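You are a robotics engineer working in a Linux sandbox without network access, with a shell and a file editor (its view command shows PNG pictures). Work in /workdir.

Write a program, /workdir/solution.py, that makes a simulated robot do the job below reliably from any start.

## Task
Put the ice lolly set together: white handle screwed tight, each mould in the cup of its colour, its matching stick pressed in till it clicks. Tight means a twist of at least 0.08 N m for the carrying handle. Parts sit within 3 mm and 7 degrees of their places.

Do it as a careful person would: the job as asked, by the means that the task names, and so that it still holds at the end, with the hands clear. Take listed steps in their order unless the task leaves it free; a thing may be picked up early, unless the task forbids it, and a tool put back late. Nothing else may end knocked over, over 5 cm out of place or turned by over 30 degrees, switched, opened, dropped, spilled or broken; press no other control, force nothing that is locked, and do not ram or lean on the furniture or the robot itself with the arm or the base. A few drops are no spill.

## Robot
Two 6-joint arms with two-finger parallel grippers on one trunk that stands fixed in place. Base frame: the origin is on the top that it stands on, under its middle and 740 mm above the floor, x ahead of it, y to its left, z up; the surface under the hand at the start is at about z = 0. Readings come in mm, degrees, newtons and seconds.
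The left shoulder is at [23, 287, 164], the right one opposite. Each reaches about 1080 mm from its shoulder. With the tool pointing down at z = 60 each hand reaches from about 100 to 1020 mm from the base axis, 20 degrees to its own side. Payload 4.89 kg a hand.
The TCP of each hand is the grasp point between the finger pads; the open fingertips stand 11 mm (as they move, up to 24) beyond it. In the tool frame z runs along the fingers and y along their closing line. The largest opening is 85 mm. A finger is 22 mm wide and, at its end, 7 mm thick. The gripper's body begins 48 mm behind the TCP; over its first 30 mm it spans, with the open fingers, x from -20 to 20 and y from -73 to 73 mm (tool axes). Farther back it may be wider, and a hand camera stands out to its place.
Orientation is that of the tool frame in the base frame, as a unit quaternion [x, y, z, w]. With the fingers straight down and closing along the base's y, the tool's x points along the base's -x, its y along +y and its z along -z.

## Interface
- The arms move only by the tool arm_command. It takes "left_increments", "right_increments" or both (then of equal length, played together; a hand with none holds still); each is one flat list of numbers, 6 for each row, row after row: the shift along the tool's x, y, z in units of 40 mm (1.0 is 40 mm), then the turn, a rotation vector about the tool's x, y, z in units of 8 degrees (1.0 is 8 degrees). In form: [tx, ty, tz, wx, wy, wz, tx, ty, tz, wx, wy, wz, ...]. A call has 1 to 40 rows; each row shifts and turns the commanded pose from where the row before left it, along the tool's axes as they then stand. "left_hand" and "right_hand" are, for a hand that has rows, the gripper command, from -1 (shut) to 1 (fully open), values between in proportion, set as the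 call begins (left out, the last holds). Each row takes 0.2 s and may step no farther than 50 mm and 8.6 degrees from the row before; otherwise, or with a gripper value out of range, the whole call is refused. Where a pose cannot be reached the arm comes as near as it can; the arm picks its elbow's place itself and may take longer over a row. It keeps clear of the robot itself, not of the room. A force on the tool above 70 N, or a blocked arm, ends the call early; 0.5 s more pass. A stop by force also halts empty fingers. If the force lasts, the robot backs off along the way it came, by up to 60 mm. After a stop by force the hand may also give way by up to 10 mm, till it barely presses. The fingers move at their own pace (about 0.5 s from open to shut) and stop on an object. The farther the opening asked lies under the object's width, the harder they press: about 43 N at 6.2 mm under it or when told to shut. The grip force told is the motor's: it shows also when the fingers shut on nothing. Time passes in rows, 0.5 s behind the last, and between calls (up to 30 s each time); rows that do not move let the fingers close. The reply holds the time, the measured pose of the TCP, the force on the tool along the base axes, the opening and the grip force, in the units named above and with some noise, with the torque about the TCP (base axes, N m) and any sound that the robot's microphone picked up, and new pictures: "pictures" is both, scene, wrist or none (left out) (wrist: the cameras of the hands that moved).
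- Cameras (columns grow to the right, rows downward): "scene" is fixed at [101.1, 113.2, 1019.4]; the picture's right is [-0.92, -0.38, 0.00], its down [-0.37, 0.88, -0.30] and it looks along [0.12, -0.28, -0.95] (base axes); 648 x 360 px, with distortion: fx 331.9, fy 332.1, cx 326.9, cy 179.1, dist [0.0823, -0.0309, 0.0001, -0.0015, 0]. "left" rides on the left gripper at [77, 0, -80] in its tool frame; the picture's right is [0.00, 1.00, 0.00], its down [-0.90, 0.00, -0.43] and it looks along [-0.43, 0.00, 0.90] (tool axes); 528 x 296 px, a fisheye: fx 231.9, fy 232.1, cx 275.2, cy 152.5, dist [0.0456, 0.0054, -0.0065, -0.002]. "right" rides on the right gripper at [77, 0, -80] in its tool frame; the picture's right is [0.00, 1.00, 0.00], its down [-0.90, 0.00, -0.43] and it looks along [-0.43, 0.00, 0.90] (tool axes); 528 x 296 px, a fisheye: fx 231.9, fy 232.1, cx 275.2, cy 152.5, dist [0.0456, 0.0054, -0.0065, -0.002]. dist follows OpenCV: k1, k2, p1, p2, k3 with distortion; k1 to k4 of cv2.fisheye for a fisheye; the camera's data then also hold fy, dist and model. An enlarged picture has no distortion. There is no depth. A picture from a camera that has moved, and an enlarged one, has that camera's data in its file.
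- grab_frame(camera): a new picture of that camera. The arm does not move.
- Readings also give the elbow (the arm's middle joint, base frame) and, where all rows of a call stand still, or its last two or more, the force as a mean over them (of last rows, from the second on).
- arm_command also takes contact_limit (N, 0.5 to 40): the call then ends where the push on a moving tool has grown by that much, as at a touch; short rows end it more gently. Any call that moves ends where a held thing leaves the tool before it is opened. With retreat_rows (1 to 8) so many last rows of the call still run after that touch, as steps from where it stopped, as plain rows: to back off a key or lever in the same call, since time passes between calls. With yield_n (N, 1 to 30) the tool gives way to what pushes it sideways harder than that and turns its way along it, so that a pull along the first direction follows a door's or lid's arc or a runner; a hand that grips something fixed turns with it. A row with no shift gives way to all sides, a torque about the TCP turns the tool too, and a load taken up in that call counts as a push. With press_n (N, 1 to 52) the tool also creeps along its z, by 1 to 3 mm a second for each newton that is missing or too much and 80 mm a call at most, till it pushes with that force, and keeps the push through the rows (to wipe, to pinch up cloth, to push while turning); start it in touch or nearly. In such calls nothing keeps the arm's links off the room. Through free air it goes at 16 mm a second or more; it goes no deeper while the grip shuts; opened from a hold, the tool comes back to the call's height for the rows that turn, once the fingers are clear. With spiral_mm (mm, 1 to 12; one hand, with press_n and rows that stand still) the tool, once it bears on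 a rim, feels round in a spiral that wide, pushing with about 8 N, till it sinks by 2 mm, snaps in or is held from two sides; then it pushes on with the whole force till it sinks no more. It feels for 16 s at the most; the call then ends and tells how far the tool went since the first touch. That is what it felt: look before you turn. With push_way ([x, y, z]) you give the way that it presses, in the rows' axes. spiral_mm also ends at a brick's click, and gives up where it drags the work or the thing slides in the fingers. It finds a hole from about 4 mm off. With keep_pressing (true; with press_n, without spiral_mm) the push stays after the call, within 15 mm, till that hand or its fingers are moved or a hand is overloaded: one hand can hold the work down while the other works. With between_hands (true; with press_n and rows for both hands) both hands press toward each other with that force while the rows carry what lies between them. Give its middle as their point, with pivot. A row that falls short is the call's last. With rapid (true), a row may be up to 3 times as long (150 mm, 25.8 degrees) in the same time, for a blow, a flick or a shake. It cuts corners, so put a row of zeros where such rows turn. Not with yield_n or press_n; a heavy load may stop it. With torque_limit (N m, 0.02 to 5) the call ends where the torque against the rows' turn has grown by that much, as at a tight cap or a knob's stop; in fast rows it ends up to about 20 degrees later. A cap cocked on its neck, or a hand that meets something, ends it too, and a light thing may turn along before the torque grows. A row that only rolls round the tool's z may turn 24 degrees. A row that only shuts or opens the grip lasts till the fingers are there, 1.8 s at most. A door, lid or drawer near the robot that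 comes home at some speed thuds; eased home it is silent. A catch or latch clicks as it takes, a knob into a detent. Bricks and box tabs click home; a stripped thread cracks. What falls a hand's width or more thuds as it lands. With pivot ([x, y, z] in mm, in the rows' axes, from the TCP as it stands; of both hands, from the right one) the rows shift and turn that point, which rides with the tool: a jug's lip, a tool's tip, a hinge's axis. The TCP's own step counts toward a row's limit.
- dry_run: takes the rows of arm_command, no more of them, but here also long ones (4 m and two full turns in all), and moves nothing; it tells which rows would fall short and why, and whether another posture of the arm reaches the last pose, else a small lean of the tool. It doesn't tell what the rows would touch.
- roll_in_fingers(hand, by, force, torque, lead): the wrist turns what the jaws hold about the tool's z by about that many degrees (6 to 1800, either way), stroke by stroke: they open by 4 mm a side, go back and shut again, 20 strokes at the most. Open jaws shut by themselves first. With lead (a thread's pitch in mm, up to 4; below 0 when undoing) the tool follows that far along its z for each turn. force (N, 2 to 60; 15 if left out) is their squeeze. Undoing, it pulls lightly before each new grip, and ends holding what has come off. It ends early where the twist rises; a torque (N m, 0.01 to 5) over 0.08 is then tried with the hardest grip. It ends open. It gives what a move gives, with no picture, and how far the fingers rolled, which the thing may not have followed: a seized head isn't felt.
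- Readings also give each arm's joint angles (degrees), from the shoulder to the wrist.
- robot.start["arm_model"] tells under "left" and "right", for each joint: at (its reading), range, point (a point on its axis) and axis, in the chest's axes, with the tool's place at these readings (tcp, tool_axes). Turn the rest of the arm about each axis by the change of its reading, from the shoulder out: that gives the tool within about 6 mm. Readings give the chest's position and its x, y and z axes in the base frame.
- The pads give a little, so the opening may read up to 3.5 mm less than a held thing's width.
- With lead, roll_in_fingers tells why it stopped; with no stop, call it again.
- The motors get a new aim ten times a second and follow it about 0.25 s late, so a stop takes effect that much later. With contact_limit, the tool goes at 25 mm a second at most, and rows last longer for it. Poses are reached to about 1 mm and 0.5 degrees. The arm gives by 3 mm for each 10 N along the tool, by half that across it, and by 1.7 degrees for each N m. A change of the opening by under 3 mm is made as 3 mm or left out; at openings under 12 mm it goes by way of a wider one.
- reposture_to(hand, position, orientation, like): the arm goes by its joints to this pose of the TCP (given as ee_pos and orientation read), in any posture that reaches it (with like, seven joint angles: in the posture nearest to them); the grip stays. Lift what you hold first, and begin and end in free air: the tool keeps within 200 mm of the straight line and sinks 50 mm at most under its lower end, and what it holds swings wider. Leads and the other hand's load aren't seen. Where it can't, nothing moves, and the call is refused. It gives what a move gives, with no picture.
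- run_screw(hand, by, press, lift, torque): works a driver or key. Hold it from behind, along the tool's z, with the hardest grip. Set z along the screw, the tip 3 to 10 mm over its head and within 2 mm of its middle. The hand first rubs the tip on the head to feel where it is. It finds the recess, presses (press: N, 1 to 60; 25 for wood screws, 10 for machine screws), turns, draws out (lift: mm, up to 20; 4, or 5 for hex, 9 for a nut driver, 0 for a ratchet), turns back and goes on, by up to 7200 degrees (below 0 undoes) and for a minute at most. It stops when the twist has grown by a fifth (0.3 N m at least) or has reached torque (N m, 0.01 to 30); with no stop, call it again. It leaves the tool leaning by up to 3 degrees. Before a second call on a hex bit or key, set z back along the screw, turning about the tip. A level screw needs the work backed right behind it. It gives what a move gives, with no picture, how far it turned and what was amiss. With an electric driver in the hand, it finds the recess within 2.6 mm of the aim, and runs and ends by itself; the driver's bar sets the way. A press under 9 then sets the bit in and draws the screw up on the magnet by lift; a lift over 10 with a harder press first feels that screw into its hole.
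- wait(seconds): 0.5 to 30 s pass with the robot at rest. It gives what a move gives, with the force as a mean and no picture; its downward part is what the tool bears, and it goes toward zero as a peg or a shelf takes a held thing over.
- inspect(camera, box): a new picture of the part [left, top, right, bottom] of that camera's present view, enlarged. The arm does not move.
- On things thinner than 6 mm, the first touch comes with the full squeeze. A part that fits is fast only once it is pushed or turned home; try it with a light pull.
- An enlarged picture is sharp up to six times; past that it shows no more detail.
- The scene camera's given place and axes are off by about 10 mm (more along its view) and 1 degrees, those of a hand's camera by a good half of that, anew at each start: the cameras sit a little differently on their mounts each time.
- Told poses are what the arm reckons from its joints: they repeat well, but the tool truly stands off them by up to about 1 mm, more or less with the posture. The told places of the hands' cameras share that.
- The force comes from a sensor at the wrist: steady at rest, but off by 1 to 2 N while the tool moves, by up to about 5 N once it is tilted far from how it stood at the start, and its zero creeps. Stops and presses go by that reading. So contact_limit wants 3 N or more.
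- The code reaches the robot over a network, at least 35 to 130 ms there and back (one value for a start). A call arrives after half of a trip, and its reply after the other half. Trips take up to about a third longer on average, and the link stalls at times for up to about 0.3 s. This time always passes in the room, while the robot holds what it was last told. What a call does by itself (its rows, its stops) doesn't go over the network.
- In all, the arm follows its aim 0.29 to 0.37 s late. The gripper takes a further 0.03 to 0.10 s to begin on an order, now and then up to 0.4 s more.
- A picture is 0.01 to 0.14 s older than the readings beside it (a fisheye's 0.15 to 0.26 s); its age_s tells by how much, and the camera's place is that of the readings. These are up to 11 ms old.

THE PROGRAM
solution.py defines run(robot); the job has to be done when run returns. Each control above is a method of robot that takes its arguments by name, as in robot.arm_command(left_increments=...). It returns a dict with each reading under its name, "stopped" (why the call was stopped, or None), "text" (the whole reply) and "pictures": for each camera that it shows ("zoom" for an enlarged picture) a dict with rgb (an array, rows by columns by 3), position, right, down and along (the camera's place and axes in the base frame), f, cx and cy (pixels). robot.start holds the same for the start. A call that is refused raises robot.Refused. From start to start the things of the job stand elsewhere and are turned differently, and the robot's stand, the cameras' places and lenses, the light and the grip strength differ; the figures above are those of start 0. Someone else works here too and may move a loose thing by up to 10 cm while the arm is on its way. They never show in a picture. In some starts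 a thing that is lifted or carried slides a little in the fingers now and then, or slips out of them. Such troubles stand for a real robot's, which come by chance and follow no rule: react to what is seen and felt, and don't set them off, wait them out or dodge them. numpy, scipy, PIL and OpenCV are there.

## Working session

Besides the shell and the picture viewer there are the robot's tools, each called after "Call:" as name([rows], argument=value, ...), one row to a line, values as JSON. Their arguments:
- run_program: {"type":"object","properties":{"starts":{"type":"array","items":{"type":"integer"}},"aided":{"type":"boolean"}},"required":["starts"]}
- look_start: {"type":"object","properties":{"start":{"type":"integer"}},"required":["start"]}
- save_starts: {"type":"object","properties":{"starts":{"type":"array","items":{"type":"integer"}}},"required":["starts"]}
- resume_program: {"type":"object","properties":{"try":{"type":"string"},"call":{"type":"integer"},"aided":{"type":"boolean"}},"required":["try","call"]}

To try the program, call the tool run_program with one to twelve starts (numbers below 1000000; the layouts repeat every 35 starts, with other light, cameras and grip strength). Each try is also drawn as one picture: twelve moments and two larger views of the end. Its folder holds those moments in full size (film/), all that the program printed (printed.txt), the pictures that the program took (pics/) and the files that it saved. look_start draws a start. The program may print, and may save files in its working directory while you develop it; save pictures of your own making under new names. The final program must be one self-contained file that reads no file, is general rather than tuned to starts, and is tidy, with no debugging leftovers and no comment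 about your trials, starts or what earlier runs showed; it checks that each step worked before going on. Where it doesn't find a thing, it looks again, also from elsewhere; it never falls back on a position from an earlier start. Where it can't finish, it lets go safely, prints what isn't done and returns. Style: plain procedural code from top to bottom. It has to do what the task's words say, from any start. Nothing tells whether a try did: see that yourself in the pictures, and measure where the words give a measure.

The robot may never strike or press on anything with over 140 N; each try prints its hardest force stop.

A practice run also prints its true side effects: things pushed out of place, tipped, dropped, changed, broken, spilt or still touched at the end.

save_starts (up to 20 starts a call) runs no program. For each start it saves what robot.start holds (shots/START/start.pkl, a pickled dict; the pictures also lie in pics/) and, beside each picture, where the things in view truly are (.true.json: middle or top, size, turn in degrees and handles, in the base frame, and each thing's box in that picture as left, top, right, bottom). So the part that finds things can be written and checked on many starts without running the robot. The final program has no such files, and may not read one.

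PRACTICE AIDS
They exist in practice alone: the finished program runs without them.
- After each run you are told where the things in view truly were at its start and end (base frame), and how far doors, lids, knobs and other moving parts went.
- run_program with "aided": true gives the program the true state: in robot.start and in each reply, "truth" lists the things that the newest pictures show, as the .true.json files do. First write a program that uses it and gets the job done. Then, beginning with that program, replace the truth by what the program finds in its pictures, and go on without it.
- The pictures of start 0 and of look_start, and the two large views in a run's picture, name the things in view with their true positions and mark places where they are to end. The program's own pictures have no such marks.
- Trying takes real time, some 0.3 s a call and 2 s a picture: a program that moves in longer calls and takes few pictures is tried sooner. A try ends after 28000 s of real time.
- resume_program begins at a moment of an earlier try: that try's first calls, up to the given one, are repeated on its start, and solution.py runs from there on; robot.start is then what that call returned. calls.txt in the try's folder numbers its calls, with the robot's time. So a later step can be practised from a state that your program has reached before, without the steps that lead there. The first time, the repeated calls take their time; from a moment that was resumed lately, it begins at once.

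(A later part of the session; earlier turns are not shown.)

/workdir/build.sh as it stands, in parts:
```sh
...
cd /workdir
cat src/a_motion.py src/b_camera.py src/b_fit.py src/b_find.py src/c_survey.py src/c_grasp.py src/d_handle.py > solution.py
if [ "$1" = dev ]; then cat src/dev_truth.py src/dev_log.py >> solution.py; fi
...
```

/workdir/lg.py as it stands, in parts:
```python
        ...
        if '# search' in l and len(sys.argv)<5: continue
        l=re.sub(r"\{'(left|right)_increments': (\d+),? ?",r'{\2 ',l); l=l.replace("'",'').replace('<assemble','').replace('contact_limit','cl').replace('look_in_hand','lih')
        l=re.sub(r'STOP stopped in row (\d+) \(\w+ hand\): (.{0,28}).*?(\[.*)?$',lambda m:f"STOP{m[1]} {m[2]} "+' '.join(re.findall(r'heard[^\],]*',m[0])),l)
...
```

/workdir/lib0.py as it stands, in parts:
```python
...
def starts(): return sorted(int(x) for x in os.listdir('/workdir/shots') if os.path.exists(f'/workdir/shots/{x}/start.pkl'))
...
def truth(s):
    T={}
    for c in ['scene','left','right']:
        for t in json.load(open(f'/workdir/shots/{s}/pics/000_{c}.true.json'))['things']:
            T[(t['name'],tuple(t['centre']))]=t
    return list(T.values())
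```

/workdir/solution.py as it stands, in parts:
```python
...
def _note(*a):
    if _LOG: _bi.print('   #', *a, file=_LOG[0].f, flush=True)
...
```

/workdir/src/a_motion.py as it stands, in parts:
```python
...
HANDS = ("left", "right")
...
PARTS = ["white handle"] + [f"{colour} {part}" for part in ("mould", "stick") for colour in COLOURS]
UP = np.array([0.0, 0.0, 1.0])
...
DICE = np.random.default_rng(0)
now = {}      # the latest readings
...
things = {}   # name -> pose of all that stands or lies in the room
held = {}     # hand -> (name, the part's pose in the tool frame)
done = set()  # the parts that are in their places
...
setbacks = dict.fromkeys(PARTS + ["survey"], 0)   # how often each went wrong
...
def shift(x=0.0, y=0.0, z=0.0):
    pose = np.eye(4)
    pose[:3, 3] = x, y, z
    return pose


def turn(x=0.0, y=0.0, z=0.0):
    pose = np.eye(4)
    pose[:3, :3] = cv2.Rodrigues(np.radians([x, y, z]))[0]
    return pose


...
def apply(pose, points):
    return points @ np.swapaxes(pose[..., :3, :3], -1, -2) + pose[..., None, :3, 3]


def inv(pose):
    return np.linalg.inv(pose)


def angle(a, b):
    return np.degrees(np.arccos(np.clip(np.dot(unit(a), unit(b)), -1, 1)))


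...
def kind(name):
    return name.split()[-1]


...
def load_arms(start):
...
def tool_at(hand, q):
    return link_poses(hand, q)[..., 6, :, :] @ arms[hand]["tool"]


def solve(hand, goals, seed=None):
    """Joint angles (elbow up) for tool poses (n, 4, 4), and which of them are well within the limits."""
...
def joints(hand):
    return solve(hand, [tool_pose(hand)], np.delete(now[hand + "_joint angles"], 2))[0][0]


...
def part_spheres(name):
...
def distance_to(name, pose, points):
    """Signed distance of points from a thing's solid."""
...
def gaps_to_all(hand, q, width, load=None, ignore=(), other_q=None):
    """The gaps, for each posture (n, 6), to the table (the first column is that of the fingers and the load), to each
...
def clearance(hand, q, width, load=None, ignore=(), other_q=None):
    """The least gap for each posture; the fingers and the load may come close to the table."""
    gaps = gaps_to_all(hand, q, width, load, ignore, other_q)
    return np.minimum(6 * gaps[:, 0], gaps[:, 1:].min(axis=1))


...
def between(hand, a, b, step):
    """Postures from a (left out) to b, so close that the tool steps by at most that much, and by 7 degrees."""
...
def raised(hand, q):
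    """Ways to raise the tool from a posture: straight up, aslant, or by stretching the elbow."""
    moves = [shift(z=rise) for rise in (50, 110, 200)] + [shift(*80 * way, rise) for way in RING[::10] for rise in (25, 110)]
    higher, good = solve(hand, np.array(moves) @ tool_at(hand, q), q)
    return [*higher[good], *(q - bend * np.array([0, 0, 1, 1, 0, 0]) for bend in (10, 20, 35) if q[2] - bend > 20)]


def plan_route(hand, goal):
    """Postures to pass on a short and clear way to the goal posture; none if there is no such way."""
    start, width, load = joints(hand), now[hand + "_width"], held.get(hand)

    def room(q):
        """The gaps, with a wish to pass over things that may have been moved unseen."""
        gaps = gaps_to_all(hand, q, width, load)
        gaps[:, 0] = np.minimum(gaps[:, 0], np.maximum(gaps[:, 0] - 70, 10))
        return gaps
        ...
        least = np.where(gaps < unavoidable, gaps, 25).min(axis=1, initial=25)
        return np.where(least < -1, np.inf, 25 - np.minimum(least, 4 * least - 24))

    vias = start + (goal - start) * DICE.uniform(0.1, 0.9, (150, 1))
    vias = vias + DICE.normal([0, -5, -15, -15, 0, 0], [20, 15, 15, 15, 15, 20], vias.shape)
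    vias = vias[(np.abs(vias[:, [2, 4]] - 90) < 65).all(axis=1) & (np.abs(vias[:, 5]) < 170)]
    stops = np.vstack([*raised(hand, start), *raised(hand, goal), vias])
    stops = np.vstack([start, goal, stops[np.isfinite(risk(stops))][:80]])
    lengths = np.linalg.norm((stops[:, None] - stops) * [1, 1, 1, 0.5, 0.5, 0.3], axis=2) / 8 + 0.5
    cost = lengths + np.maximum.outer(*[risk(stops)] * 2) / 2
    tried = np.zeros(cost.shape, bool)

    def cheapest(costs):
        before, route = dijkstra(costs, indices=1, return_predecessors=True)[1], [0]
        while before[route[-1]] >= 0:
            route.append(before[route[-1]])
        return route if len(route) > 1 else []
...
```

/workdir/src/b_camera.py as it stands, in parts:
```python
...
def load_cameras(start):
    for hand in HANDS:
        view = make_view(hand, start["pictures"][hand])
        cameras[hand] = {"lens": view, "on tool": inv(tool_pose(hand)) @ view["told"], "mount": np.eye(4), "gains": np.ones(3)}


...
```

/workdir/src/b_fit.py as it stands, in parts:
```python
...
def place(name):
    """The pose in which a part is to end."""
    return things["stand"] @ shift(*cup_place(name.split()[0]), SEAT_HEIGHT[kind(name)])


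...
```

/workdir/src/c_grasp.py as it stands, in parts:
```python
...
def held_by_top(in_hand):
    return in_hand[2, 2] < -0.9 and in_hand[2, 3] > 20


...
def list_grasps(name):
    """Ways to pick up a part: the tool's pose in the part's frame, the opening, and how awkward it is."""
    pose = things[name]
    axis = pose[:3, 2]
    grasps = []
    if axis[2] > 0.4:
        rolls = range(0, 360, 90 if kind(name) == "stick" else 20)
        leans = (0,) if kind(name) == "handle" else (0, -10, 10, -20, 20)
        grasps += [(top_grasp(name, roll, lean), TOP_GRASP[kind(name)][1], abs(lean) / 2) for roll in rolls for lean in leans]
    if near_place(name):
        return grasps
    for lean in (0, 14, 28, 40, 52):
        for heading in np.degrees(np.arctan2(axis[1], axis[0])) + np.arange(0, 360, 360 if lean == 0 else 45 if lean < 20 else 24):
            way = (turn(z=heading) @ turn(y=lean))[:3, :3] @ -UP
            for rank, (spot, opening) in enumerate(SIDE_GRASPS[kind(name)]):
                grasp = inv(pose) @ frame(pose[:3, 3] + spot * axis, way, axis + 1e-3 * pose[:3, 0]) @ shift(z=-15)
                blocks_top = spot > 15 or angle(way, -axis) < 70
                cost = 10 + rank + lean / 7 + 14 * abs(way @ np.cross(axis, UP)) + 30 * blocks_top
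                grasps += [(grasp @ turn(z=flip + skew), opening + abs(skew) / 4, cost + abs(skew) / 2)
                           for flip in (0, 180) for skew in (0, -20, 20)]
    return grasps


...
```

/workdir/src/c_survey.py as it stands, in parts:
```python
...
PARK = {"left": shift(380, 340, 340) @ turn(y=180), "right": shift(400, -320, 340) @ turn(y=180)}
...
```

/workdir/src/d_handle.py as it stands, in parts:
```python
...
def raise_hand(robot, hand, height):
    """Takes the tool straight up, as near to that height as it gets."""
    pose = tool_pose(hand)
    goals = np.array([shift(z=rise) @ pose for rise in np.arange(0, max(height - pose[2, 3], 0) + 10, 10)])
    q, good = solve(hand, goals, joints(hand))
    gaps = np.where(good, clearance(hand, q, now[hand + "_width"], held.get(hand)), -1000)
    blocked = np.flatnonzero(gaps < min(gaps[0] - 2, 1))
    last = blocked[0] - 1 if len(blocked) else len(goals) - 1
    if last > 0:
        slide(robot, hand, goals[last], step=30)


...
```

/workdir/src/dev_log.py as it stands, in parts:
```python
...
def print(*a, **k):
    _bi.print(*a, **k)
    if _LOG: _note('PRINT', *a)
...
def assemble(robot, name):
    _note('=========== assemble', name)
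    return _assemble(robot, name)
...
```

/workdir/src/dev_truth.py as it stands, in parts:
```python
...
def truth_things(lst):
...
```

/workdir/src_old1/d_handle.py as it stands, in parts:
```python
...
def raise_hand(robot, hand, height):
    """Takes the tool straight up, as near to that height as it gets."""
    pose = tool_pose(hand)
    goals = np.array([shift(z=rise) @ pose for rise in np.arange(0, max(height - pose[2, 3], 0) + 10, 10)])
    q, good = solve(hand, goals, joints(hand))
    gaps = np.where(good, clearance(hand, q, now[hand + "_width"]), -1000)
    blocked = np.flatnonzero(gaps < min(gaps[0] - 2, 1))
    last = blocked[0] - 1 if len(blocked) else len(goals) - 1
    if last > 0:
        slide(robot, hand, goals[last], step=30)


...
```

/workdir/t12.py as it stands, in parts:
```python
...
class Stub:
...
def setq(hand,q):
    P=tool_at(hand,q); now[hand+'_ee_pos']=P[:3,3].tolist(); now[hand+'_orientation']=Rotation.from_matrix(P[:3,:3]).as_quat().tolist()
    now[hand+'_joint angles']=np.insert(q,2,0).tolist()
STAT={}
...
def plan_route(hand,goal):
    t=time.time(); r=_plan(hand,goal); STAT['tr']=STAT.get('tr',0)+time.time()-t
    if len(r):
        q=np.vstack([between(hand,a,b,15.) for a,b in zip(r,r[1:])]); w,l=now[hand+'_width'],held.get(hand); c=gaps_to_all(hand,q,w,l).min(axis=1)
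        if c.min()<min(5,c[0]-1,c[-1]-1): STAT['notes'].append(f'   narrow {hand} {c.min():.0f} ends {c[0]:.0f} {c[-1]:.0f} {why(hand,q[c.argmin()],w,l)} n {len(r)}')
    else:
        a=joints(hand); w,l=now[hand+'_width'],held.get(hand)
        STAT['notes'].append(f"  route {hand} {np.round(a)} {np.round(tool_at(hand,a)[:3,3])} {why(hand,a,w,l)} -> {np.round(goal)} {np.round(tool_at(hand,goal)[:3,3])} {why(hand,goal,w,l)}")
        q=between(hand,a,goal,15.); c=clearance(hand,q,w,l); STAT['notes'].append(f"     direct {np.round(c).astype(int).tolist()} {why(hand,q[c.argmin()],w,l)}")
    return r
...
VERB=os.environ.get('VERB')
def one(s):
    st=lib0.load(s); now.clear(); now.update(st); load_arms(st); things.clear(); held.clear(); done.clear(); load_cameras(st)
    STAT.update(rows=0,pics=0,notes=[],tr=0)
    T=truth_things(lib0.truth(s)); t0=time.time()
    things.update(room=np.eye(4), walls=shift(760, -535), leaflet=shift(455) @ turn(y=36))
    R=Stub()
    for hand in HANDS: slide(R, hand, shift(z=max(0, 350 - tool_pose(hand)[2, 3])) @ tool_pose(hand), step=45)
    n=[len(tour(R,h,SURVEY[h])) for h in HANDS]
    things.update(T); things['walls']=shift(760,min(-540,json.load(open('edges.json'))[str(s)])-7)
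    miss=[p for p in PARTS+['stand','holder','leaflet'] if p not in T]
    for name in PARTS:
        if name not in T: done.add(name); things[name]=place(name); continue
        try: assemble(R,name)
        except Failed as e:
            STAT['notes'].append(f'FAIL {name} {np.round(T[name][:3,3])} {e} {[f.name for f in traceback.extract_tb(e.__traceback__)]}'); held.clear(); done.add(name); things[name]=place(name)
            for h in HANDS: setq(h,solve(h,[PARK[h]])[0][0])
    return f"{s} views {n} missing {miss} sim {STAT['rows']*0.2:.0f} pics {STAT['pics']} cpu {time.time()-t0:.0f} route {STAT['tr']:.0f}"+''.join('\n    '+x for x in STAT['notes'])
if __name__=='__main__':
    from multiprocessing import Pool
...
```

```bash
cd /workdir; python - <<'E'
def sub(f,a,b):
    s=open(f).read(); assert s.count(a)==1,(f,a,s.count(a)); open(f,'w').write(s.replace(a,b))
sub('src/d_handle.py','''clearance(hand, q, now[hand + "_width"], held.get(hand)), -1000)''','''clearance(hand, q, now[hand + "_width"]), -1000)''')
sub('t12.py','''        q=np.vstack([between(hand,a,b,15.) for a,b in zip(r,r[1:])]); w,l=now[hand+'_width'],held.get(hand); c=gaps_to_all(hand,q,w,l).min(axis=1)
''','''        q=np.vstack([between(hand,a,b,15.) for a,b in zip(r,r[1:])]); w,l=now[hand+'_width'],held.get(hand); c=gaps_to_all(hand,q,w,l).min(axis=1)
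        if l: P=(tool_at(hand,q)@l[1])[:,:3,3]; STAT['car'].append([*P.max(0),len(q)*15])
''')
sub('t12.py',"STAT.update(rows=0,","STAT.update(car=[],rows=0,")
sub('t12.py',"route {STAT['tr']:.0f}\"","route {STAT['tr']:.0f} carry mean {np.round(np.mean(STAT['car'],0))} max {np.round(np.max(STAT['car'],0))}\"")
E
export OMP_NUM_THREADS=1 OPENBLAS_NUM_THREADS=1; python t12.py 20 6 16 13 2>&1 | cut -c1-220
```

```text
20 views [4, 4] missing ['holder'] sim 608 pics 74 cpu 22 route 6 carry mean [399. 109. 218. 448.] max [531. 294. 342. 660.]
6 views [4, 4] missing ['holder'] sim 558 pics 72 cpu 20 route 6 carry mean [385. 100. 213. 447.] max [447. 351. 412. 780.]
16 views [4, 4] missing [] sim 552 pics 72 cpu 18 route 5 carry mean [390.  99. 208. 433.] max [540. 282. 322. 780.]
       tight orange stick [ 163. -272.   24.] right lean 40 spot -28 open 24.0 self 107 [('orange stick', 8.6, 6), ('holder', 19.1, 6)]
13 views [4, 4] missing ['yellow mould'] sim 569 pics 69 cpu 23 route 6 carry mean [375. 153. 206. 459.] max [485. 290. 345. 660.]
       tight white handle [153. 297.  16.] left lean 14 spot 12 open 32.0 self 22 [('pink mould', 4.9, 6), ('white handle', 8.8, 6)]
```

```bash
cd /workdir; python - <<'E'
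def sub(f,a,b):
    s=open(f).read(); assert s.count(a)==1,(f,a,s.count(a)); open(f,'w').write(s.replace(a,b))
s=open('src/a_motion.py').read()
a=s.index('def plan_route'); b=s.index('    lengths = np.linalg.norm((stops')
s=s[:a]+'''def stops_between(hand, start, goal):
    """Postures that a route might pass: over its ends, near the straight line between them, and far off it."""
    shares = DICE.uniform(0.1, 0.9, (150, 1))
    vias = start + (goal - start) * shares
    first, last = tool_at(hand, np.array([start, goal]))[:, :3, 3]
    poses = tool_at(hand, vias[:20])
    poses[:, :3, 3] = first + (last - first) * shares[:20] + DICE.normal([0, 0, 40], 35, (20, 3))
    near, good = solve(hand, poses, vias[:20])
    far = vias + DICE.normal([0, -5, -15, -15, 0, 0], [20, 15, 15, 15, 15, 20], vias.shape)
    far = far[(np.abs(far[:, [2, 4]] - 90) < 65).all(axis=1) & (np.abs(far[:, 5]) < 170)]
    return np.vstack([*raised(hand, start), *raised(hand, goal), near[good], far])


def plan_route(hand, goal):
    """Postures to pass on a short and clear way to the goal posture; none if there is no such way.  A part is carried
    low and over the middle of the table, where it does not get far if it falls."""
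    start, width, load = joints(hand), now[hand + "_width"], held.get(hand)

    def room(q):
        """The gaps, with a wish to pass over things that may have been moved unseen."""
        gaps = gaps_to_all(hand, q, width, load)
        gaps[:, 0] = np.minimum(gaps[:, 0], np.maximum(gaps[:, 0] - 70, 10))
        return gaps

    ends = [(room(q[None]), tool_at(hand, q)[:3, 3]) for q in (start, goal)]

    def risk(q):
        """How far each posture's least gap is under 25, but for what the route's ends make unavoidable, and how far it
        takes a load out of the way."""
        gaps, way = room(q), tool_at(hand, q)[:, :3, 3]
        unavoidable = np.min([gap - 2 + np.linalg.norm(way - end, axis=1)[:, None] / 10 for gap, end in ends], axis=0)
        least = np.where(gaps < unavoidable, gaps, 25).min(axis=1, initial=25)
        astray = np.linalg.norm(way - np.clip(way, (100, -380, 0), (420, 230, 220)), axis=1) / 10 if load else 0
        return np.where(least < -1, np.inf, 25 - np.minimum(least, 4 * least - 24) + astray)

    stops = stops_between(hand, start, goal)
    stops = np.vstack([start, goal, stops[np.isfinite(risk(stops))][:90]])
'''+s[b:]
open('src/a_motion.py','w').write(s)
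E
export OMP_NUM_THREADS=1 OPENBLAS_NUM_THREADS=1; python t12.py 20 6 16 13 2>&1 | cut -c1-220
```

```text
20 views [4, 4] missing ['holder'] sim 608 pics 74 cpu 26 route 9 carry mean [388. 109. 172. 438.] max [465. 294. 199. 720.]
6 views [4, 4] missing ['holder'] sim 555 pics 72 cpu 22 route 8 carry mean [374.  97. 174. 417.] max [443. 351. 203. 795.]
16 views [4, 4] missing [] sim 551 pics 72 cpu 21 route 8 carry mean [385. 103. 171. 412.] max [486. 282. 207. 780.]
       tight orange stick [ 163. -272.   24.] right lean 40 spot -28 open 24.0 self 107 [('orange stick', 8.6, 6), ('holder', 19.1, 6)]
13 views [4, 4] missing ['yellow mould'] sim 571 pics 69 cpu 26 route 8 carry mean [368. 145. 172. 424.] max [470. 290. 212. 675.]
       tight white handle [153. 297.  16.] left lean 14 spot 12 open 32.0 self 22 [('pink mould', 4.9, 6), ('white handle', 8.8, 6)]
```

```bash
cd /workdir; cat > t27.py <<'E'
# Monte Carlo: one part moved by <=100 mm (mode m) or dropped anywhere (mode d); can it be assembled?
src=open('t12.py').read(); exec(src[:src.index("def one(s)")])
choose_grasp=_choose
def trial(a):
    seed,mode=a; rng=np.random.default_rng(seed); s=lib0.starts()[seed%len(lib0.starts())]
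    st=lib0.load(s); now.clear(); now.update(st); load_arms(st); things.clear(); held.clear(); done.clear(); load_cameras(st)
    for k in setbacks: setbacks[k]=0
    STAT.update(car=[],rows=0,pics=0,notes=[],tr=0); T=truth_things(lib0.truth(s)); t0=time.time()
    things.update(room=np.eye(4), leaflet=shift(455) @ turn(y=36)); things.update(T); things['walls']=shift(760,min(-540,json.load(open('edges.json'))[str(s)])-7)
    for h in HANDS: setq(h,solve(h,[PARK[h]])[0][0]); now[h+'_width']=40
    if 'stand' not in T: return None
    k=0 if (mode=='m' and rng.random()<0.6) else rng.integers(13); name=PARTS[k]
    if name not in T: return None
    for n in PARTS[:k]: done.add(n); things[n]=place(n)
    del things[name]
    for _ in range(200):
        if mode=='m':
            a,r=rng.uniform(0,6.283),rng.uniform(40,100); P=shift(r*np.cos(a),r*np.sin(a))@T[name]
            if kind(name)=='stick' and P[2,2]>0.9: return None
        else:
            tilt,h={'mould':(88,16.5),'stick':(108.5,23.5),'handle':(91,16)}[kind(name)]
            P=shift(rng.uniform(80,560),rng.uniform(-480,340),h)@turn(z=rng.uniform(0,360))@turn(y=tilt)
        S=part_spheres(name); c=apply(P,S[:,:3])
        if min((distance_to(n,p,c)-S[:,3]).min() for n,p in things.items())>0 and min((np.hypot(c[:,0]-60,np.abs(c[:,1])-420)-S[:,3]).min(),999)>75: break
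    else: return None
    things[name]=P; log=[]
    for i in range(4):
        try: assemble(Stub(),name); break
        except Failed as e:
            log.append(str(e).replace(name,'X')); setbacks[name]+=1
            for h in HANDS: raise_hand(Stub(),h,200)
    ok=name in done
    return ok,f"{seed} L{s} {'ok ' if ok else 'BAD'} {name} {np.round(P[:3,3])} axis {np.round(P[:3,2],1)} {time.time()-t0:.0f}s {log}" if log else ''
if __name__=='__main__':
    from multiprocessing import Pool
    with Pool(2) as p:
        R=[]
        for r in p.imap(trial,[(i,sys.argv[1]) for i in (range(int(sys.argv[2]),int(sys.argv[3])) if len(sys.argv)==4 else map(int,sys.argv[2:]))]):
            if r: R.append(r[0]); r[1] and print(r[1][:230],flush=True)
        print(sum(R),len(R))
E
export OMP_NUM_THREADS=1 OPENBLAS_NUM_THREADS=1; timeout 560 python t27.py m 0 200
```

```text
50 L16 ok  orange stick [  69. -301.   24.] axis [ 0.4 -0.9 -0.3] 44s ['no clear way for the right hand']
151 L12 BAD white handle [330.   6.  16.] axis [ 0. -1. -0.] 3s ['no way to take hold of the X', 'no way to take hold of the X', 'no way to take hold of the X', 'no way to take hold of the X']
152 L13 ok  white handle [ 83. 280.  16.] axis [ 1.  0. -0.] 11s ['the X has to be taken anew', 'the X has to be taken anew', 'the X has to be taken anew']
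153 L14 BAD green stick [ 283. -293.   24.] axis [-0.8  0.4 -0.3] 4s ['no way to take hold of the X', 'no way to take hold of the X', 'no way to take hold of the X', 'no way to take hold of the X']
191 193
```

```bash
cd /workdir; export OMP_NUM_THREADS=1 OPENBLAS_NUM_THREADS=1; timeout 575 python t27.py d 1000 1180
```

```text
1001 L22 ok  blue stick [143. 327.  24.] axis [ 0.1 -0.9 -0.3] 8s ['the X has to be taken anew']
1006 L27 BAD purple mould [ 368. -236.   16.] axis [0.1 1.  0. ] 4s ['no way to take hold of the X', 'no way to take hold of the X', 'no way to take hold of the X', 'no way to take hold of the X']
1021 L7 BAD green mould [119. 333.  16.] axis [0.8 0.7 0. ] 5s ['no way to take hold of the X', 'no way to take hold of the X', 'no way to take hold of the X', 'no way to take hold of the X']
1023 L9 BAD orange mould [515. 266.  16.] axis [-0. -1.  0.] 13s ['the X has to be taken anew', 'the X has to be taken anew', 'the X has to be taken anew', 'the X has to be taken anew']
1038 L24 ok  blue mould [ 363. -147.   16.] axis [0.6 0.8 0. ] 8s ['the X has to be taken anew']
1051 L1 ok  yellow mould [ 175. -320.   16.] axis [0.4 0.9 0. ] 6s ['the X has to be taken anew']
1052 L2 BAD green stick [ 311. -139.   24.] axis [ 0.9 -0.4 -0.3] 4s ['no way to take hold of the X', 'no way to take hold of the X', 'no way to take hold of the X', 'no way to take hold of the X']
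1054 L5 BAD orange mould [ 233. -164.   16.] axis [ 1. -0.  0.] 3s ['no way to take hold of the X', 'no way to take hold of the X', 'no way to take hold of the X', 'no way to take hold of the X']
1057 L8 BAD pink stick [ 315. -212.   24.] axis [ 0.4  0.8 -0.3] 4s ['no way to take hold of the X', 'no way to take hold of the X', 'no way to take hold of the X', 'no way to take hold of the X']
1063 L14 ok  blue mould [ 466. -235.   16.] axis [ 1.  -0.3  0. ] 13s ['the X has to be taken anew', 'the X has to be taken anew', 'the X has to be taken anew']
1073 L24 ok  blue mould [ 176. -412.   16.] axis [0.1 1.  0. ] 9s ['the X has to be taken anew']
1082 L33 BAD yellow stick [ 299. -286.   24.] axis [ 0.9  0.4 -0.3] 5s ['no way to take hold of the X', 'no way to take hold of the X', 'no way to take hold of the X', 'no way to take hold of the X']
1092 L8 BAD purple stick [ 265. -172.   24.] axis [ 0.9 -0.1 -0.3] 4s ['no way to take hold of the X', 'no way to take hold of the X', 'no way to take hold of the X', 'no way to take hold of the X']
1099 L15 ok  green mould [ 355. -300.   16.] axis [ 0.8 -0.6  0. ] 5s ['the X has to be taken anew']
1103 L19 BAD blue mould [ 238. -168.   16.] axis [ 0.1 -1.   0. ] 4s ['no way to take hold of the X', 'no way to take hold of the X', 'no way to take hold of the X', 'no way to take hold of the X']
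1121 L1 ok  green mould [404. 317.  16.] axis [-0.9  0.4  0. ] 7s ['the X has to be taken anew', 'the X has to be taken anew']
1123 L3 BAD orange mould [ 176. -415.   16.] axis [-0.8  0.7  0. ] 3s ['no way to take hold of the X', 'no way to take hold of the X', 'no way to take hold of the X', 'no way to take hold of the X']
1127 L8 BAD yellow mould [ 346. -283.   16.] axis [1.  0.3 0. ] 3s ['no way to take hold of the X', 'no way to take hold of the X', 'no way to take hold of the X', 'no way to take hold of the X']
1131 L12 ok  pink mould [ 90. -36.  16.] axis [0.9 0.3 0. ] 12s ['the X has to be taken anew', 'the X has to be taken anew', 'the X has to be taken anew']
1136 L17 ok  purple mould [157. 196.  16.] axis [-0. -1.  0.] 7s ['the X has to be taken anew']
1142 L23 BAD green mould [ 107. -337.   16.] axis [ 0.9 -0.4  0. ] 4s ['no way to take hold of the X', 'no way to take hold of the X', 'no way to take hold of the X', 'no way to take hold of the X']
1177 L23 BAD yellow stick [ 349. -293.   24.] axis [ 0.9  0.1 -0.3] 5s ['no way to take hold of the X', 'no way to take hold of the X', 'no way to take hold of the X', 'no way to take hold of the X']
162 175
```

```bash
cd /workdir; cat > t28.py <<'E'
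src=open('t27.py').read(); exec(src[:src.index("if __name__")])
_cg=choose_grasp
def choose_grasp(robot,name):
    r=_cg(robot,name); G=things[name]@r[1]
    print('   at',np.round(things[name][:3,3]),np.round(things[name][:3,2],2),r[0],f"lean {angle(G[:3,2],-UP):.0f} spot {(r[1]@shift(z=15))[2,3]:.0f} to axis {angle(r[1][:3,2],-UP):.0f} open {r[2]} top {held_by_top(inv(r[1]))}"); return r
_pd=put_down
def put_down(robot,hand): print('   put_down from',traceback.extract_stack()[-2].name); _pd(robot,hand)
for s in sys.argv[2:]: print(trial((int(s),sys.argv[1])))
E
export OMP_NUM_THREADS=1 OPENBLAS_NUM_THREADS=1; python t28.py d 1023 1063 1131 1038 1051 2>&1 | cut -c1-200; python t28.py m 152 | cut -c1-200
```

```text
   at [515. 266.  16.] [-0.02 -1.    0.03] right lean 14 spot -14 to axis 74 open 50.0 top False
   put_down from meet
   at [407. 172.  16.] [0.48 0.83 0.28] left lean 0 spot -14 to axis 74 open 50.0 top False
   put_down from meet
   at [407. 172.  16.] [0.48 0.83 0.28] left lean 0 spot -14 to axis 74 open 50.0 top False
   put_down from meet
   at [407. 172.  16.] [0.48 0.83 0.28] left lean 0 spot -14 to axis 74 open 50.0 top False
(True, "1023 L9 ok  orange mould [515. 266.  16.] axis [-0. -1.  0.] 13s ['the X has to be taken anew', 'the X has to be taken anew', 'the X has to be taken anew']")
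   at [ 466. -235.   16.] [ 0.96 -0.29  0.03] right lean 14 spot -14 to axis 74 open 50.0 top False
   put_down from meet
   at [413. 120.  16.] [0.96 0.   0.28] left lean 0 spot -14 to axis 74 open 50.0 top False
   put_down from meet
   at [407. 132.  16.] [0.48 0.83 0.28] left lean 0 spot -14 to axis 74 open 50.0 top False
   put_down from meet
   at [407. 132.  16.] [0.48 0.83 0.28] left lean 0 spot -14 to axis 74 open 50.0 top False
(True, "1063 L14 ok  blue mould [ 466. -235.   16.] axis [ 1.  -0.3  0. ] 12s ['the X has to be taken anew', 'the X has to be taken anew', 'the X has to be taken anew']")
   at [ 90. -36.  16.] [0.95 0.32 0.03] right lean 14 spot -14 to axis 74 open 50.0 top False
   put_down from meet
   at [ 293. -200.   16.] [ 0.96 -0.    0.28] right lean 0 spot -14 to axis 74 open 50.0 top False
   put_down from meet
   at [ 293. -200.   16.] [ 0.96 -0.    0.28] right lean 0 spot -14 to axis 74 open 50.0 top False
(True, "1131 L12 ok  pink mould [ 90. -36.  16.] axis [0.9 0.3 0. ] 8s ['the X has to be taken anew', 'the X has to be taken anew']")
   at [ 363. -147.   16.] [0.6  0.8  0.03] right lean 14 spot 22 to axis 74 open 52.0 top False
   put_down from meet
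   at [419.  80.  16.] [0.96 0.   0.28] left lean 0 spot -14 to axis 74 open 50.0 top False
(True, "1038 L24 ok  blue mould [ 363. -147.   16.] axis [0.6 0.8 0. ] 7s ['the X has to be taken anew']")
   at [ 175. -320.   16.] [0.38 0.93 0.03] right lean 40 spot -26 to axis 48 open 46.0 top False
   put_down from meet
   at [ 301. -320.   29.] [-0.74 -0.    0.67] right lean 28 spot -14 to axis 76 open 50.0 top False
(True, "1051 L1 ok  yellow mould [ 175. -320.   16.] axis [0.4 0.9 0. ] 6s ['the X has to be taken anew']")
   at [ 83. 280.  16.] [ 1.    0.   -0.02] left lean 28 spot -22 to axis 73 open 37.0 top False
   put_down from meet
   at [140. 160.  25.] [-0.95  0.    0.32] left lean 0 spot -5 to axis 72 open 32.0 top False
   put_down from meet
   at [155. 160.  25.] [-0.95  0.    0.32] left lean 0 spot -5 to axis 72 open 32.0 top False
   put_down from meet
   at [155. 160.  25.] [-0.95  0.    0.32] left lean 0 spot -5 to axis 72 open 32.0 top False
(True, "152 L13 ok  white handle [ 83. 280.  16.] axis [ 1.  0. -0.] 13s ['the X has to be taken anew', 'the X has to be taken anew', 'the X has to be taken anew']")
```

```bash
cd /workdir; sed -i 's/angle(way, -axis) < 70/angle(way, -axis) < 80/; s/for lean in (0, 14, 28, 40, 52):/for lean in (0, 14, 28, 40, 52, 63, 72):/' src/c_grasp.py; export OMP_NUM_THREADS=1 OPENBLAS_NUM_THREADS=1; python t27.py d 1006 1021 1023 1052 1054 1057 1063 1082 1092 1103 1123 1127 1131 1142 1177 | cut -c1-150;  python t27.py m 151 152 153 | cut -c1-150
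```

```text
1006 L27 BAD purple mould [ 368. -236.   16.] axis [0.1 1.  0. ] 7s ['no way to take hold of the X', 'no way to take hold of the X', 'no way to take h
1021 L7 BAD green mould [119. 333.  16.] axis [0.8 0.7 0. ] 7s ['no way to take hold of the X', 'no way to take hold of the X', 'no way to take hold o
1052 L2 BAD green stick [ 311. -139.   24.] axis [ 0.9 -0.4 -0.3] 7s ['no way to take hold of the X', 'no way to take hold of the X', 'no way to take 
1054 L5 BAD orange mould [ 233. -164.   16.] axis [ 1. -0.  0.] 5s ['no way to take hold of the X', 'no way to take hold of the X', 'no way to take ho
1057 L8 BAD pink stick [ 315. -212.   24.] axis [ 0.4  0.8 -0.3] 8s ['no way to take hold of the X', 'no way to take hold of the X', 'no way to take h
1082 L33 BAD yellow stick [ 299. -286.   24.] axis [ 0.9  0.4 -0.3] 8s ['no way to take hold of the X', 'no way to take hold of the X', 'no way to tak
1092 L8 BAD purple stick [ 265. -172.   24.] axis [ 0.9 -0.1 -0.3] 7s ['no way to take hold of the X', 'no way to take hold of the X', 'no way to take
1103 L19 BAD blue mould [ 238. -168.   16.] axis [ 0.1 -1.   0. ] 5s ['no way to take hold of the X', 'no way to take hold of the X', 'no way to take 
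1123 L3 BAD orange mould [ 176. -415.   16.] axis [-0.8  0.7  0. ] 6s ['no way to take hold of the X', 'no way to take hold of the X', 'no way to take
1127 L8 BAD yellow mould [ 346. -283.   16.] axis [1.  0.3 0. ] 5s ['no way to take hold of the X', 'no way to take hold of the X', 'no way to take ho
1142 L23 BAD green mould [ 107. -337.   16.] axis [ 0.9 -0.4  0. ] 6s ['no way to take hold of the X', 'no way to take hold of the X', 'no way to take
1177 L23 BAD yellow stick [ 349. -293.   24.] axis [ 0.9  0.1 -0.3] 8s ['no way to take hold of the X', 'no way to take hold of the X', 'no way to tak
3 15
151 L12 BAD white handle [330.   6.  16.] axis [ 0. -1. -0.] 7s ['no way to take hold of the X', 'no way to take hold of the X', 'no way to take hold 
153 L14 BAD green stick [ 283. -293.   24.] axis [-0.8  0.4 -0.3] 9s ['no way to take hold of the X', 'no way to take hold of the X', 'no way to take 
1 3
```

```bash
cd /workdir; sed -i 's/for lean in (0, 14, 28, 40, 52, 63, 72):/for lean in (0, 14, 28, 40, 52):/' src/c_grasp.py; cat build.sh; ./build.sh dev; cat >> solution.py <<'E'
_LIMIT = 420
_set_opening = set_opening
def set_opening(robot, hand, width):
    out = _set_opening(robot, hand, width)
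    if _ins.stack(0)[1].function == 'screw_tight' and width:
        r = robot.grab_frame(camera='scene'); T = truth_things(r.get('truth') or [])
        if 'stand' in T: _note('STANDYAW %.1f' % np.degrees(np.arctan2(T['stand'][1, 0], T['stand'][0, 0])))
    return out
_next_part = next_part
def next_part():
    if 'yellow mould' in done: raise TimeoutError('enough')
    return _next_part()
E
python -c "import ast;ast.parse(open('/workdir/solution.py').read())"
```

```text
#!/bin/bash
# build.sh [dev]
cd /workdir
cat src/a_motion.py src/b_camera.py src/b_fit.py src/b_find.py src/c_survey.py src/c_grasp.py src/d_handle.py > solution.py
if [ "$1" = dev ]; then cat src/dev_truth.py src/dev_log.py >> solution.py; fi
python3 -m pyflakes solution.py 2>/dev/null; python3 -c "import ast;ast.parse(open('solution.py').read())"; wc -l solution.py
1572 solution.py
```

Call:
run_program(starts=[163,164], aided=true)

```text
start 163: the program ran to its end; ended at 273 s after 120 calls; force stops 0; side effects: none; picture: runs/019_start163/film.png
truly, at the start (base frame, mm): lolly stand middle [218.0, -44.0, 19.0], turned 29.0 degrees; yellow lolly mould middle [373.0, 283.0, 41.0], turned 84.0 degrees; green lolly mould middle [148.0, 137.0, 41.0], turned 163.0 degrees; orange lolly mould middle [483.0, 227.0, 41.0], turned 179.0 degrees; pink lolly mould middle [373.0, 95.0, 41.0], turned -93.0 degrees; blue lolly mould middle [258.0, 183.0, 41.0], turned 169.0 degrees; purple lolly mould middle [362.0, 166.0, 41.0], turned -158.0 degrees; carrying handle middle [465.0, 63.0, 15.0], turned 155.0 degrees; yellow lolly stick middle [382.0, -214.0, 57.0], turned -90.0 degrees; green lolly stick middle [466.0, -324.0, 24.0], turned -66.0 degrees; orange lolly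 stick middle [439.0, -51.0, 24.0], turned 97.0 degrees; pink lolly stick middle [467.0, -129.0, 24.0], turned 80.0 degrees; blue lolly stick middle [207.0, -371.0, 23.0], turned -141.0 degrees; purple lolly stick middle [365.0, -358.0, 24.0], turned 82.0 degrees; leaflet middle [609.0, -35.0, 133.0], turned -90.0 degrees; small lemon half middle [350.0, 360.0, 18.0], turned -90.0 degrees
truly, at the end (base frame, mm): lolly stand middle [220.0, -43.0, 19.0], turned 13.0 degrees; yellow lolly mould middle [278.0, -30.0, 49.0], turned 117.0 degrees; green lolly mould middle [148.0, 137.0, 41.0], turned 163.0 degrees; orange lolly mould middle [483.0, 227.0, 41.0], turned 179.0 degrees; pink lolly mould middle [373.0, 95.0, 41.0], turned -93.0 degrees; blue lolly mould middle [258.0, 183.0, 41.0], turned 169.0 degrees; purple lolly mould middle [362.0, 166.0, 41.0], turned -158.0 degrees; carrying handle middle [220.0, -43.0, 86.0], turned 33.0 degrees; yellow lolly stick middle [382.0, -214.0, 57.0], turned -90.0 degrees; green lolly stick middle [466.0, -324.0, 24.0], turned -66.0 degrees; orange lolly stick middle [439.0, -51.0, 24.0], turned 97.0 degrees; pink lolly stick middle [467.0, -129.0, 24.0], turned 80.0 degrees; blue lolly stick middle [207.0, -371.0, 23.0], turned -141.0 degrees; purple lolly stick middle [365.0, -358.0, 24.0], turned 82.0 degrees; stick holder middle [310.0, -250.0, 31.0], turned -90.0 degrees; leaflet middle [609.0, -35.0, 133.0], turned -90.0 degrees
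CRASH TimeoutError('enough')
calls 120 t 273.3 real 360

start 164: the program ran to its end; ended at 255 s after 119 calls; force stops 0; side effects: none; picture: runs/019_start164/film.png
truly, at the start (base frame, mm): lolly stand middle [269.0, -39.0, 19.0], turned -3.0 degrees; yellow lolly mould middle [379.0, 229.0, 41.0], turned 139.0 degrees; green lolly mould middle [202.0, 290.0, 41.0], turned -145.0 degrees; orange lolly mould middle [54.0, 109.0, 41.0], turned -25.0 degrees; pink lolly mould middle [194.0, 106.0, 41.0], turned -66.0 degrees; blue lolly mould middle [345.0, 109.0, 41.0], turned 109.0 degrees; purple lolly mould middle [208.0, 218.0, 41.0], turned 150.0 degrees; carrying handle middle [472.0, 29.0, 16.0], turned -114.0 degrees; yellow lolly stick middle [129.0, -92.0, 24.0], turned -82.0 degrees; green lolly stick middle [131.0, -297.0, 24.0], turned 164.0 degrees; orange lolly stick middle [122.0, -7.0, 24.0], turned -176.0 degrees; pink lolly stick middle [459.0, -54.0, 23.0], turned 7.0 degrees; blue lolly stick middle [267.0, -364.0, 24.0], turned 153.0 degrees; purple lolly stick middle [481.0, -115.0, 23.0], turned 79.0 degrees; leaflet middle [613.0, 0.0, 133.0], turned -88.0 degrees; stick holder middle [309.0, -235.0, 31.0], turned -95.0 degrees
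truly, at the end (base frame, mm): lolly stand middle [269.0, -42.0, 19.0], turned -9.0 degrees; yellow lolly mould middle [328.0, -52.0, 49.0], turned -167.0 degrees; green lolly mould middle [202.0, 290.0, 41.0], turned -145.0 degrees; orange lolly mould middle [54.0, 109.0, 41.0], turned -25.0 degrees; pink lolly mould middle [194.0, 106.0, 41.0], turned -66.0 degrees; blue lolly mould middle [345.0, 109.0, 41.0], turned 109.0 degrees; purple lolly mould middle [208.0, 218.0, 41.0], turned 150.0 degrees; carrying handle middle [269.0, -42.0, 86.0], turned -1.0 degrees; yellow lolly stick middle [129.0, -92.0, 24.0], turned -82.0 degrees; green lolly stick middle [131.0, -297.0, 24.0], turned 164.0 degrees; orange lolly stick middle [122.0, -7.0, 24.0], turned -176.0 degrees; pink lolly stick middle [459.0, -54.0, 23.0], turned 7.0 degrees; blue lolly stick middle [267.0, -364.0, 24.0], turned 153.0 degrees; purple lolly stick middle [481.0, -115.0, 23.0], turned 79.0 degrees; stick holder middle [309.0, -235.0, 31.0], turned -95.0 degrees; leaflet middle [613.0, 0.0, 133.0], turned -88.0 degrees
CRASH TimeoutError('enough')
calls 119 t 254.6 real 346
```

```bash
cd /workdir; for s in 163 164; do echo $s; grep -E "screw_tight|STANDYAW|stand moved" runs/019_start$s/log.txt | grep -E "press_n|STANDYAW|stand moved" | sed -E "s/^([0-9]+) [0-9]+ //; s/<screw_tight<assemble//; s/'(left|right)_increments'/n/; s/STOP stopped in (row [0-9]+).*/STOP \1/" | cut -c1-200; done
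```

```text
163
   # fit find_stand_again stand moved [-0.0, 0.4, -0.0] [0.0, -0.0, -1.1] support 0.77 err [0.9, 0.7] yaw -0.3
   # fit find_stand_again stand moved [-0.0, 0.5, -0.0] [0.0, -0.0, 0.5] support 0.76 err [0.8, 0.8] yaw 1.3
   # fit find_stand_again stand moved [0.0, -0.0, -0.0] [0.0, -0.0, -0.5] support 0.77 err [0.9, 0.7] yaw -0.8
   # stand moved [0.2, 0.5] 0.5 support 0.76 err [0.8, 0.8] yaw 1.3
   # fit find_stand_again stand moved [0.2, 0.0, -0.0] [0.0, -0.0, -0.7] support 0.74 err [1.0, 0.8] yaw 0.6
   # fit find_stand_again stand moved [0.1, 0.0, -0.0] [0.0, -0.0, 0.3] support 0.74 err [0.9, 0.8] yaw 1.6
   # fit find_stand_again stand moved [-0.0, -0.2, -0.0] [0.0, -0.0, -0.1] support 0.78 err [1.0, 0.7] yaw -1.4
   # stand moved [0.1, -0.2] -2.8 support 0.78 err [1.0, 0.7] yaw -1.4
143.6 screw_tight<assemble<assemble  {n: 20, 'press_n': 8, 'torque_limit': 0.15} r:[218.6, -42.9, 144.5] F[-2.0, -4.9, 9.1] T[0.01, 0.09, 0.02] w29.5 g40.4 j6=-45.4  
   # STANDYAW 29.0
153.5 press  {n: 2, 'press_n': 10, 'push_way': [0.0, 0.0, 1.0]} r:[219.8, -42.7, 141.3] F[-2.0, -2.8, 13.9] T[-0.1, 0.11, 0.03] w28.8 g40.7 j6=-169.6  
162.3 twist  {n: 40, 'press_n': 10, 'torque_limit': 0.15} r:[221.9, -40.8, 139.8] F[5.8, 4.9, 9.7] T[-0.1, 0.17, 0.03] w28.8 g40.3 j6=165.2  
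   # STANDYAW 25.0
174.0 press  {n: 2, 'press_n': 10, 'push_way': [0.0, 0.01, 1.0]} r:[217.1, -45.3, 139.0] F[-2.3, -3.4, 13.3] T[-0.07, 0.08, -0.02] w29.3 g41.6 j6=-169.9  
184.0 twist  {n: 40, 'press_n': 10, 'torque_limit': 0.15} r:[216.9, -44.1, 137.2] F[-1.7, 3.4, 9.2] T[0.07, -0.08, 0.05] w28.8 g40.1 j6=164.6  
   # STANDYAW 16.0
195.3 press  {n: 2, 'press_n': 10, 'push_way': [0.0, 0.01, 1.0]} r:[219.6, -44.2, 140.0] F[-1.9, -1.7, 10.6] T[-0.07, 0.07, 0.01] w29.5 g40.8 j6=-169.9  
203.3 twist  {n: 40, 'press_n': 10, 'torque_limit': 0.15} r:[219.0, -44.6, 138.3] F[-0.1, -0.6, 0.7] T[0.05, 0.0, -0.13] w29.3 g40.8 j6=137.4 STOP row 37
   # STANDYAW 13.0
214.8 twist  {n: 6, 'press_n': 12} r:[219.3, -43.0, 142.9] F[-1.7, -3.0, 13.6] T[-0.05, 0.09, 0.16] w30.0 g40.4 j6=-163.4  
216.8 twist  {n: 6, 'press_n': 12} r:[220.3, -42.8, 142.6] F[-0.8, -2.5, 12.7] T[-0.1, 0.0, 0.38] w29.5 g39.2 j6=-156.6  
   # fit find_stand_again stand moved [1.8, 1.0, -0.0] [-0.0, 0.0, 3.1] support 0.70 err [0.8, 0.6] yaw 17.7
   # fit find_stand_again stand moved [1.7, 0.9, -0.0] [-0.0, 0.0, 0.8] support 0.69 err [0.7, 0.6] yaw 15.4
   # fit find_stand_again stand moved [-0.1, -0.1, -0.0] [-0.0, 0.0, 0.9] support 0.77 err [0.7, 0.5] yaw -1.4
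   # stand moved [1.9, -0.0] -15.9 support 0.77 err [0.7, 0.5] yaw -1.4
   # fit find_stand_again stand moved [-0.8, -0.4, -0.0] [-0.0, -0.0, 0.8] support 0.54 err [-0.1, 0.1] yaw -0.6
   # fit find_stand_again stand moved [-0.8, -0.5, -0.0] [-0.0, -0.0, 0.4] support 0.56 err [-0.2, 0.0] yaw -1.0
   # fit find_stand_again stand moved [-0.3, -0.2, 0.0] [0.0, -0.0, 0.7] support 0.56 err [-0.3, -0.1] yaw -1.9
   # stand moved [-0.9, -0.3] 0.4 support 0.56 err [-0.2, 0.0] yaw -1.0
   # fit find_stand_again stand moved [0.7, 0.2, -0.0] [-0.0, 0.0, 0.9] support 0.56 err [0.5, 0.2] yaw -0.1
   # fit find_stand_again stand moved [0.6, 0.1, -0.0] [-0.0, 0.0, 0.5] support 0.56 err [0.4, 0.1] yaw -0.4
   # fit find_stand_again stand moved [-0.0, -0.0, -0.0] [-0.0, 0.0, 0.0] support 0.56 err [0.5, 0.2] yaw -0.0
   # stand moved [0.6, -0.0] 0.5 support 0.56 err [0.4, 0.1] yaw -0.4
   # fit find_stand_again stand moved [-0.7, -0.6, -0.0] [-0.0, -0.0, -0.7] support 0.74 err [-0.2, -0.4] yaw -1.1
   # fit find_stand_again stand moved [-0.6, -0.5, -0.0] [-0.0, -0.0, -0.4] support 0.73 err [-0.2, -0.4] yaw -0.8
   # fit find_stand_again stand moved [-0.0, -0.0, -0.0] [-0.0, -0.0, -0.1] support 0.75 err [-0.3, -0.4] yaw -1.2
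   # stand moved [-0.7, -0.4] -0.4 support 0.73 err [-0.2, -0.4] yaw -0.8
164
   # fit find_stand_again stand moved [-0.1, 0.8, 0.0] [-0.0, -0.0, -1.1] support 0.71 err [-0.6, 0.3] yaw -0.6
   # fit find_stand_again stand moved [-0.2, 0.8, 0.0] [-0.0, -0.0, -0.4] support 0.71 err [-0.7, 0.3] yaw 0.0
   # fit find_stand_again stand moved [0.0, -0.0, 0.0] [-0.0, -0.0, -0.2] support 0.72 err [-0.6, 0.3] yaw -0.8
   # stand moved [-0.2, 0.8] -0.4 support 0.71 err [-0.7, 0.3] yaw 0.0
   # fit find_stand_again stand moved [0.2, -0.4, -0.0] [-0.0, -0.0, -0.9] support 0.70 err [-0.5, -0.1] yaw -0.9
   # fit find_stand_again stand moved [0.1, -0.3, -0.0] [-0.0, -0.0, -0.6] support 0.70 err [-0.6, -0.1] yaw -0.6
   # fit find_stand_again stand moved [0.1, 0.0, -0.0] [-0.0, -0.0, -0.2] support 0.69 err [-0.5, -0.1] yaw 0.9
   # stand moved [0.1, -0.3] -0.6 support 0.70 err [-0.6, -0.1] yaw -0.6
138.6 screw_tight<assemble<assemble  {n: 20, 'press_n': 8, 'torque_limit': 0.15} l:[268.1, -38.7, 145.2] F[-3.7, 5.3, 9.0] T[0.02, 0.02, -0.03] w29.0 g26.3 j6=22.6  
   # STANDYAW -4.0
148.1 press  {n: 2, 'press_n': 10, 'push_way': [0.0, -0.0, 1.0]} l:[270.6, -42.0, 140.9] F[-0.7, 2.7, 10.2] T[0.09, 0.08, -0.04] w29.0 g27.9 j6=170.0  
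157.6 twist  {n: 40, 'press_n': 10, 'torque_limit': 0.15} l:[270.0, -44.9, 139.3] F[-0.3, -6.2, 9.4] T[0.07, 0.14, 0.01] w28.7 g27.8 j6=-164.7  
   # STANDYAW -5.0
168.6 press  {n: 2, 'press_n': 10, 'push_way': [0.0, -0.0, 1.0]} l:[268.0, -38.7, 138.1] F[-6.9, -2.5, 13.1] T[0.06, 0.02, -0.09] w29.0 g27.9 j6=169.6  
180.6 twist  {n: 40, 'press_n': 10, 'torque_limit': 0.15} l:[269.4, -36.9, 135.9] F[-2.4, 5.2, 9.7] T[0.0, -0.02, -0.02] w29.0 g28.2 j6=-165.0  
   # STANDYAW -10.0
191.4 press  {n: 2, 'press_n': 10, 'push_way': [0.01, 0.0, 1.0]} l:[269.2, -41.9, 140.3] F[-2.6, 2.8, 15.5] T[0.15, 0.1, 0.01] w29.7 g27.7 j6=169.8  
199.4 twist  {n: 40, 'press_n': 10, 'torque_limit': 0.15} l:[269.4, -42.1, 138.4] F[0.2, 0.3, 0.9] T[0.01, -0.06, -0.17] w29.0 g27.9 j6=-138.1 STOP row 36
   # STANDYAW -9.0
210.4 twist  {n: 6, 'press_n': 12} l:[269.3, -41.8, 142.8] F[-3.0, 1.9, 12.4] T[0.04, 0.05, 0.18] w29.7 g27.7 j6=163.0  
212.3 twist  {n: 6, 'press_n': 12} l:[269.4, -41.4, 142.2] F[-2.6, -1.9, 11.2] T[-0.02, 0.02, 0.22] w28.7 g27.9 j6=155.9  
   # fit find_stand_again stand moved [0.5, -2.4, -0.0] [0.0, 0.0, -7.2] support 0.74 err [-0.1, 0.6] yaw -1.8
   # fit find_stand_again stand moved [0.6, -2.3, -0.0] [0.0, 0.0, -2.5] support 0.70 err [0.0, 0.6] yaw 2.9
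   # fit find_stand_again stand moved [-0.0, 0.0, -0.0] [0.0, 0.0, -0.0] support 0.74 err [-0.1, 0.6] yaw -1.8
   # stand moved [0.7, -2.3] -7.2 support 0.74 err [-0.1, 0.6] yaw -1.8
   # fit find_stand_again stand moved [-0.2, -0.1, 0.0] [-0.0, -0.0, -0.2] support 0.55 err [-0.2, 0.4] yaw -2.0
   # fit find_stand_again stand moved [-0.2, -0.2, 0.0] [-0.0, -0.0, -0.2] support 0.55 err [-0.2, 0.4] yaw -2.0
   # fit find_stand_again stand moved [0.0, -0.0, 0.0] [-0.0, -0.0, -0.0] support 0.55 err [-0.2, 0.4] yaw -2.1
   # stand moved [-0.1, -0.2] -0.2 support 0.55 err [-0.2, 0.4] yaw -2.0
   # fit find_stand_again stand moved [0.8, 0.2, -0.0] [-0.0, 0.0, 0.7] support 0.58 err [0.6, 0.6] yaw -1.3
   # fit find_stand_again stand moved [0.8, 0.2, -0.0] [-0.0, 0.0, 0.8] support 0.58 err [0.6, 0.6] yaw -1.2
   # fit find_stand_again stand moved [0.0, 0.0, 0.0] [-0.0, 0.0, 0.4] support 0.60 err [0.6, 0.6] yaw -0.9
   # stand moved [0.8, 0.3] 0.8 support 0.58 err [0.6, 0.6] yaw -1.2
   # fit find_stand_again stand moved [-1.0, -0.2, 0.0] [-0.0, 0.0, -0.1] support 0.76 err [-0.4, 0.4] yaw -1.3
   # fit find_stand_again stand moved [-0.9, -0.2, 0.0] [-0.0, 0.0, 0.1] support 0.75 err [-0.3, 0.4] yaw -1.1
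   # fit find_stand_again stand moved [0.0, -0.0, 0.0] [-0.0, 0.0, 0.0] support 0.76 err [-0.4, 0.4] yaw -1.3
   # stand moved [-0.9, -0.4] 0.1 support 0.75 err [-0.3, 0.4] yaw -1.1
```

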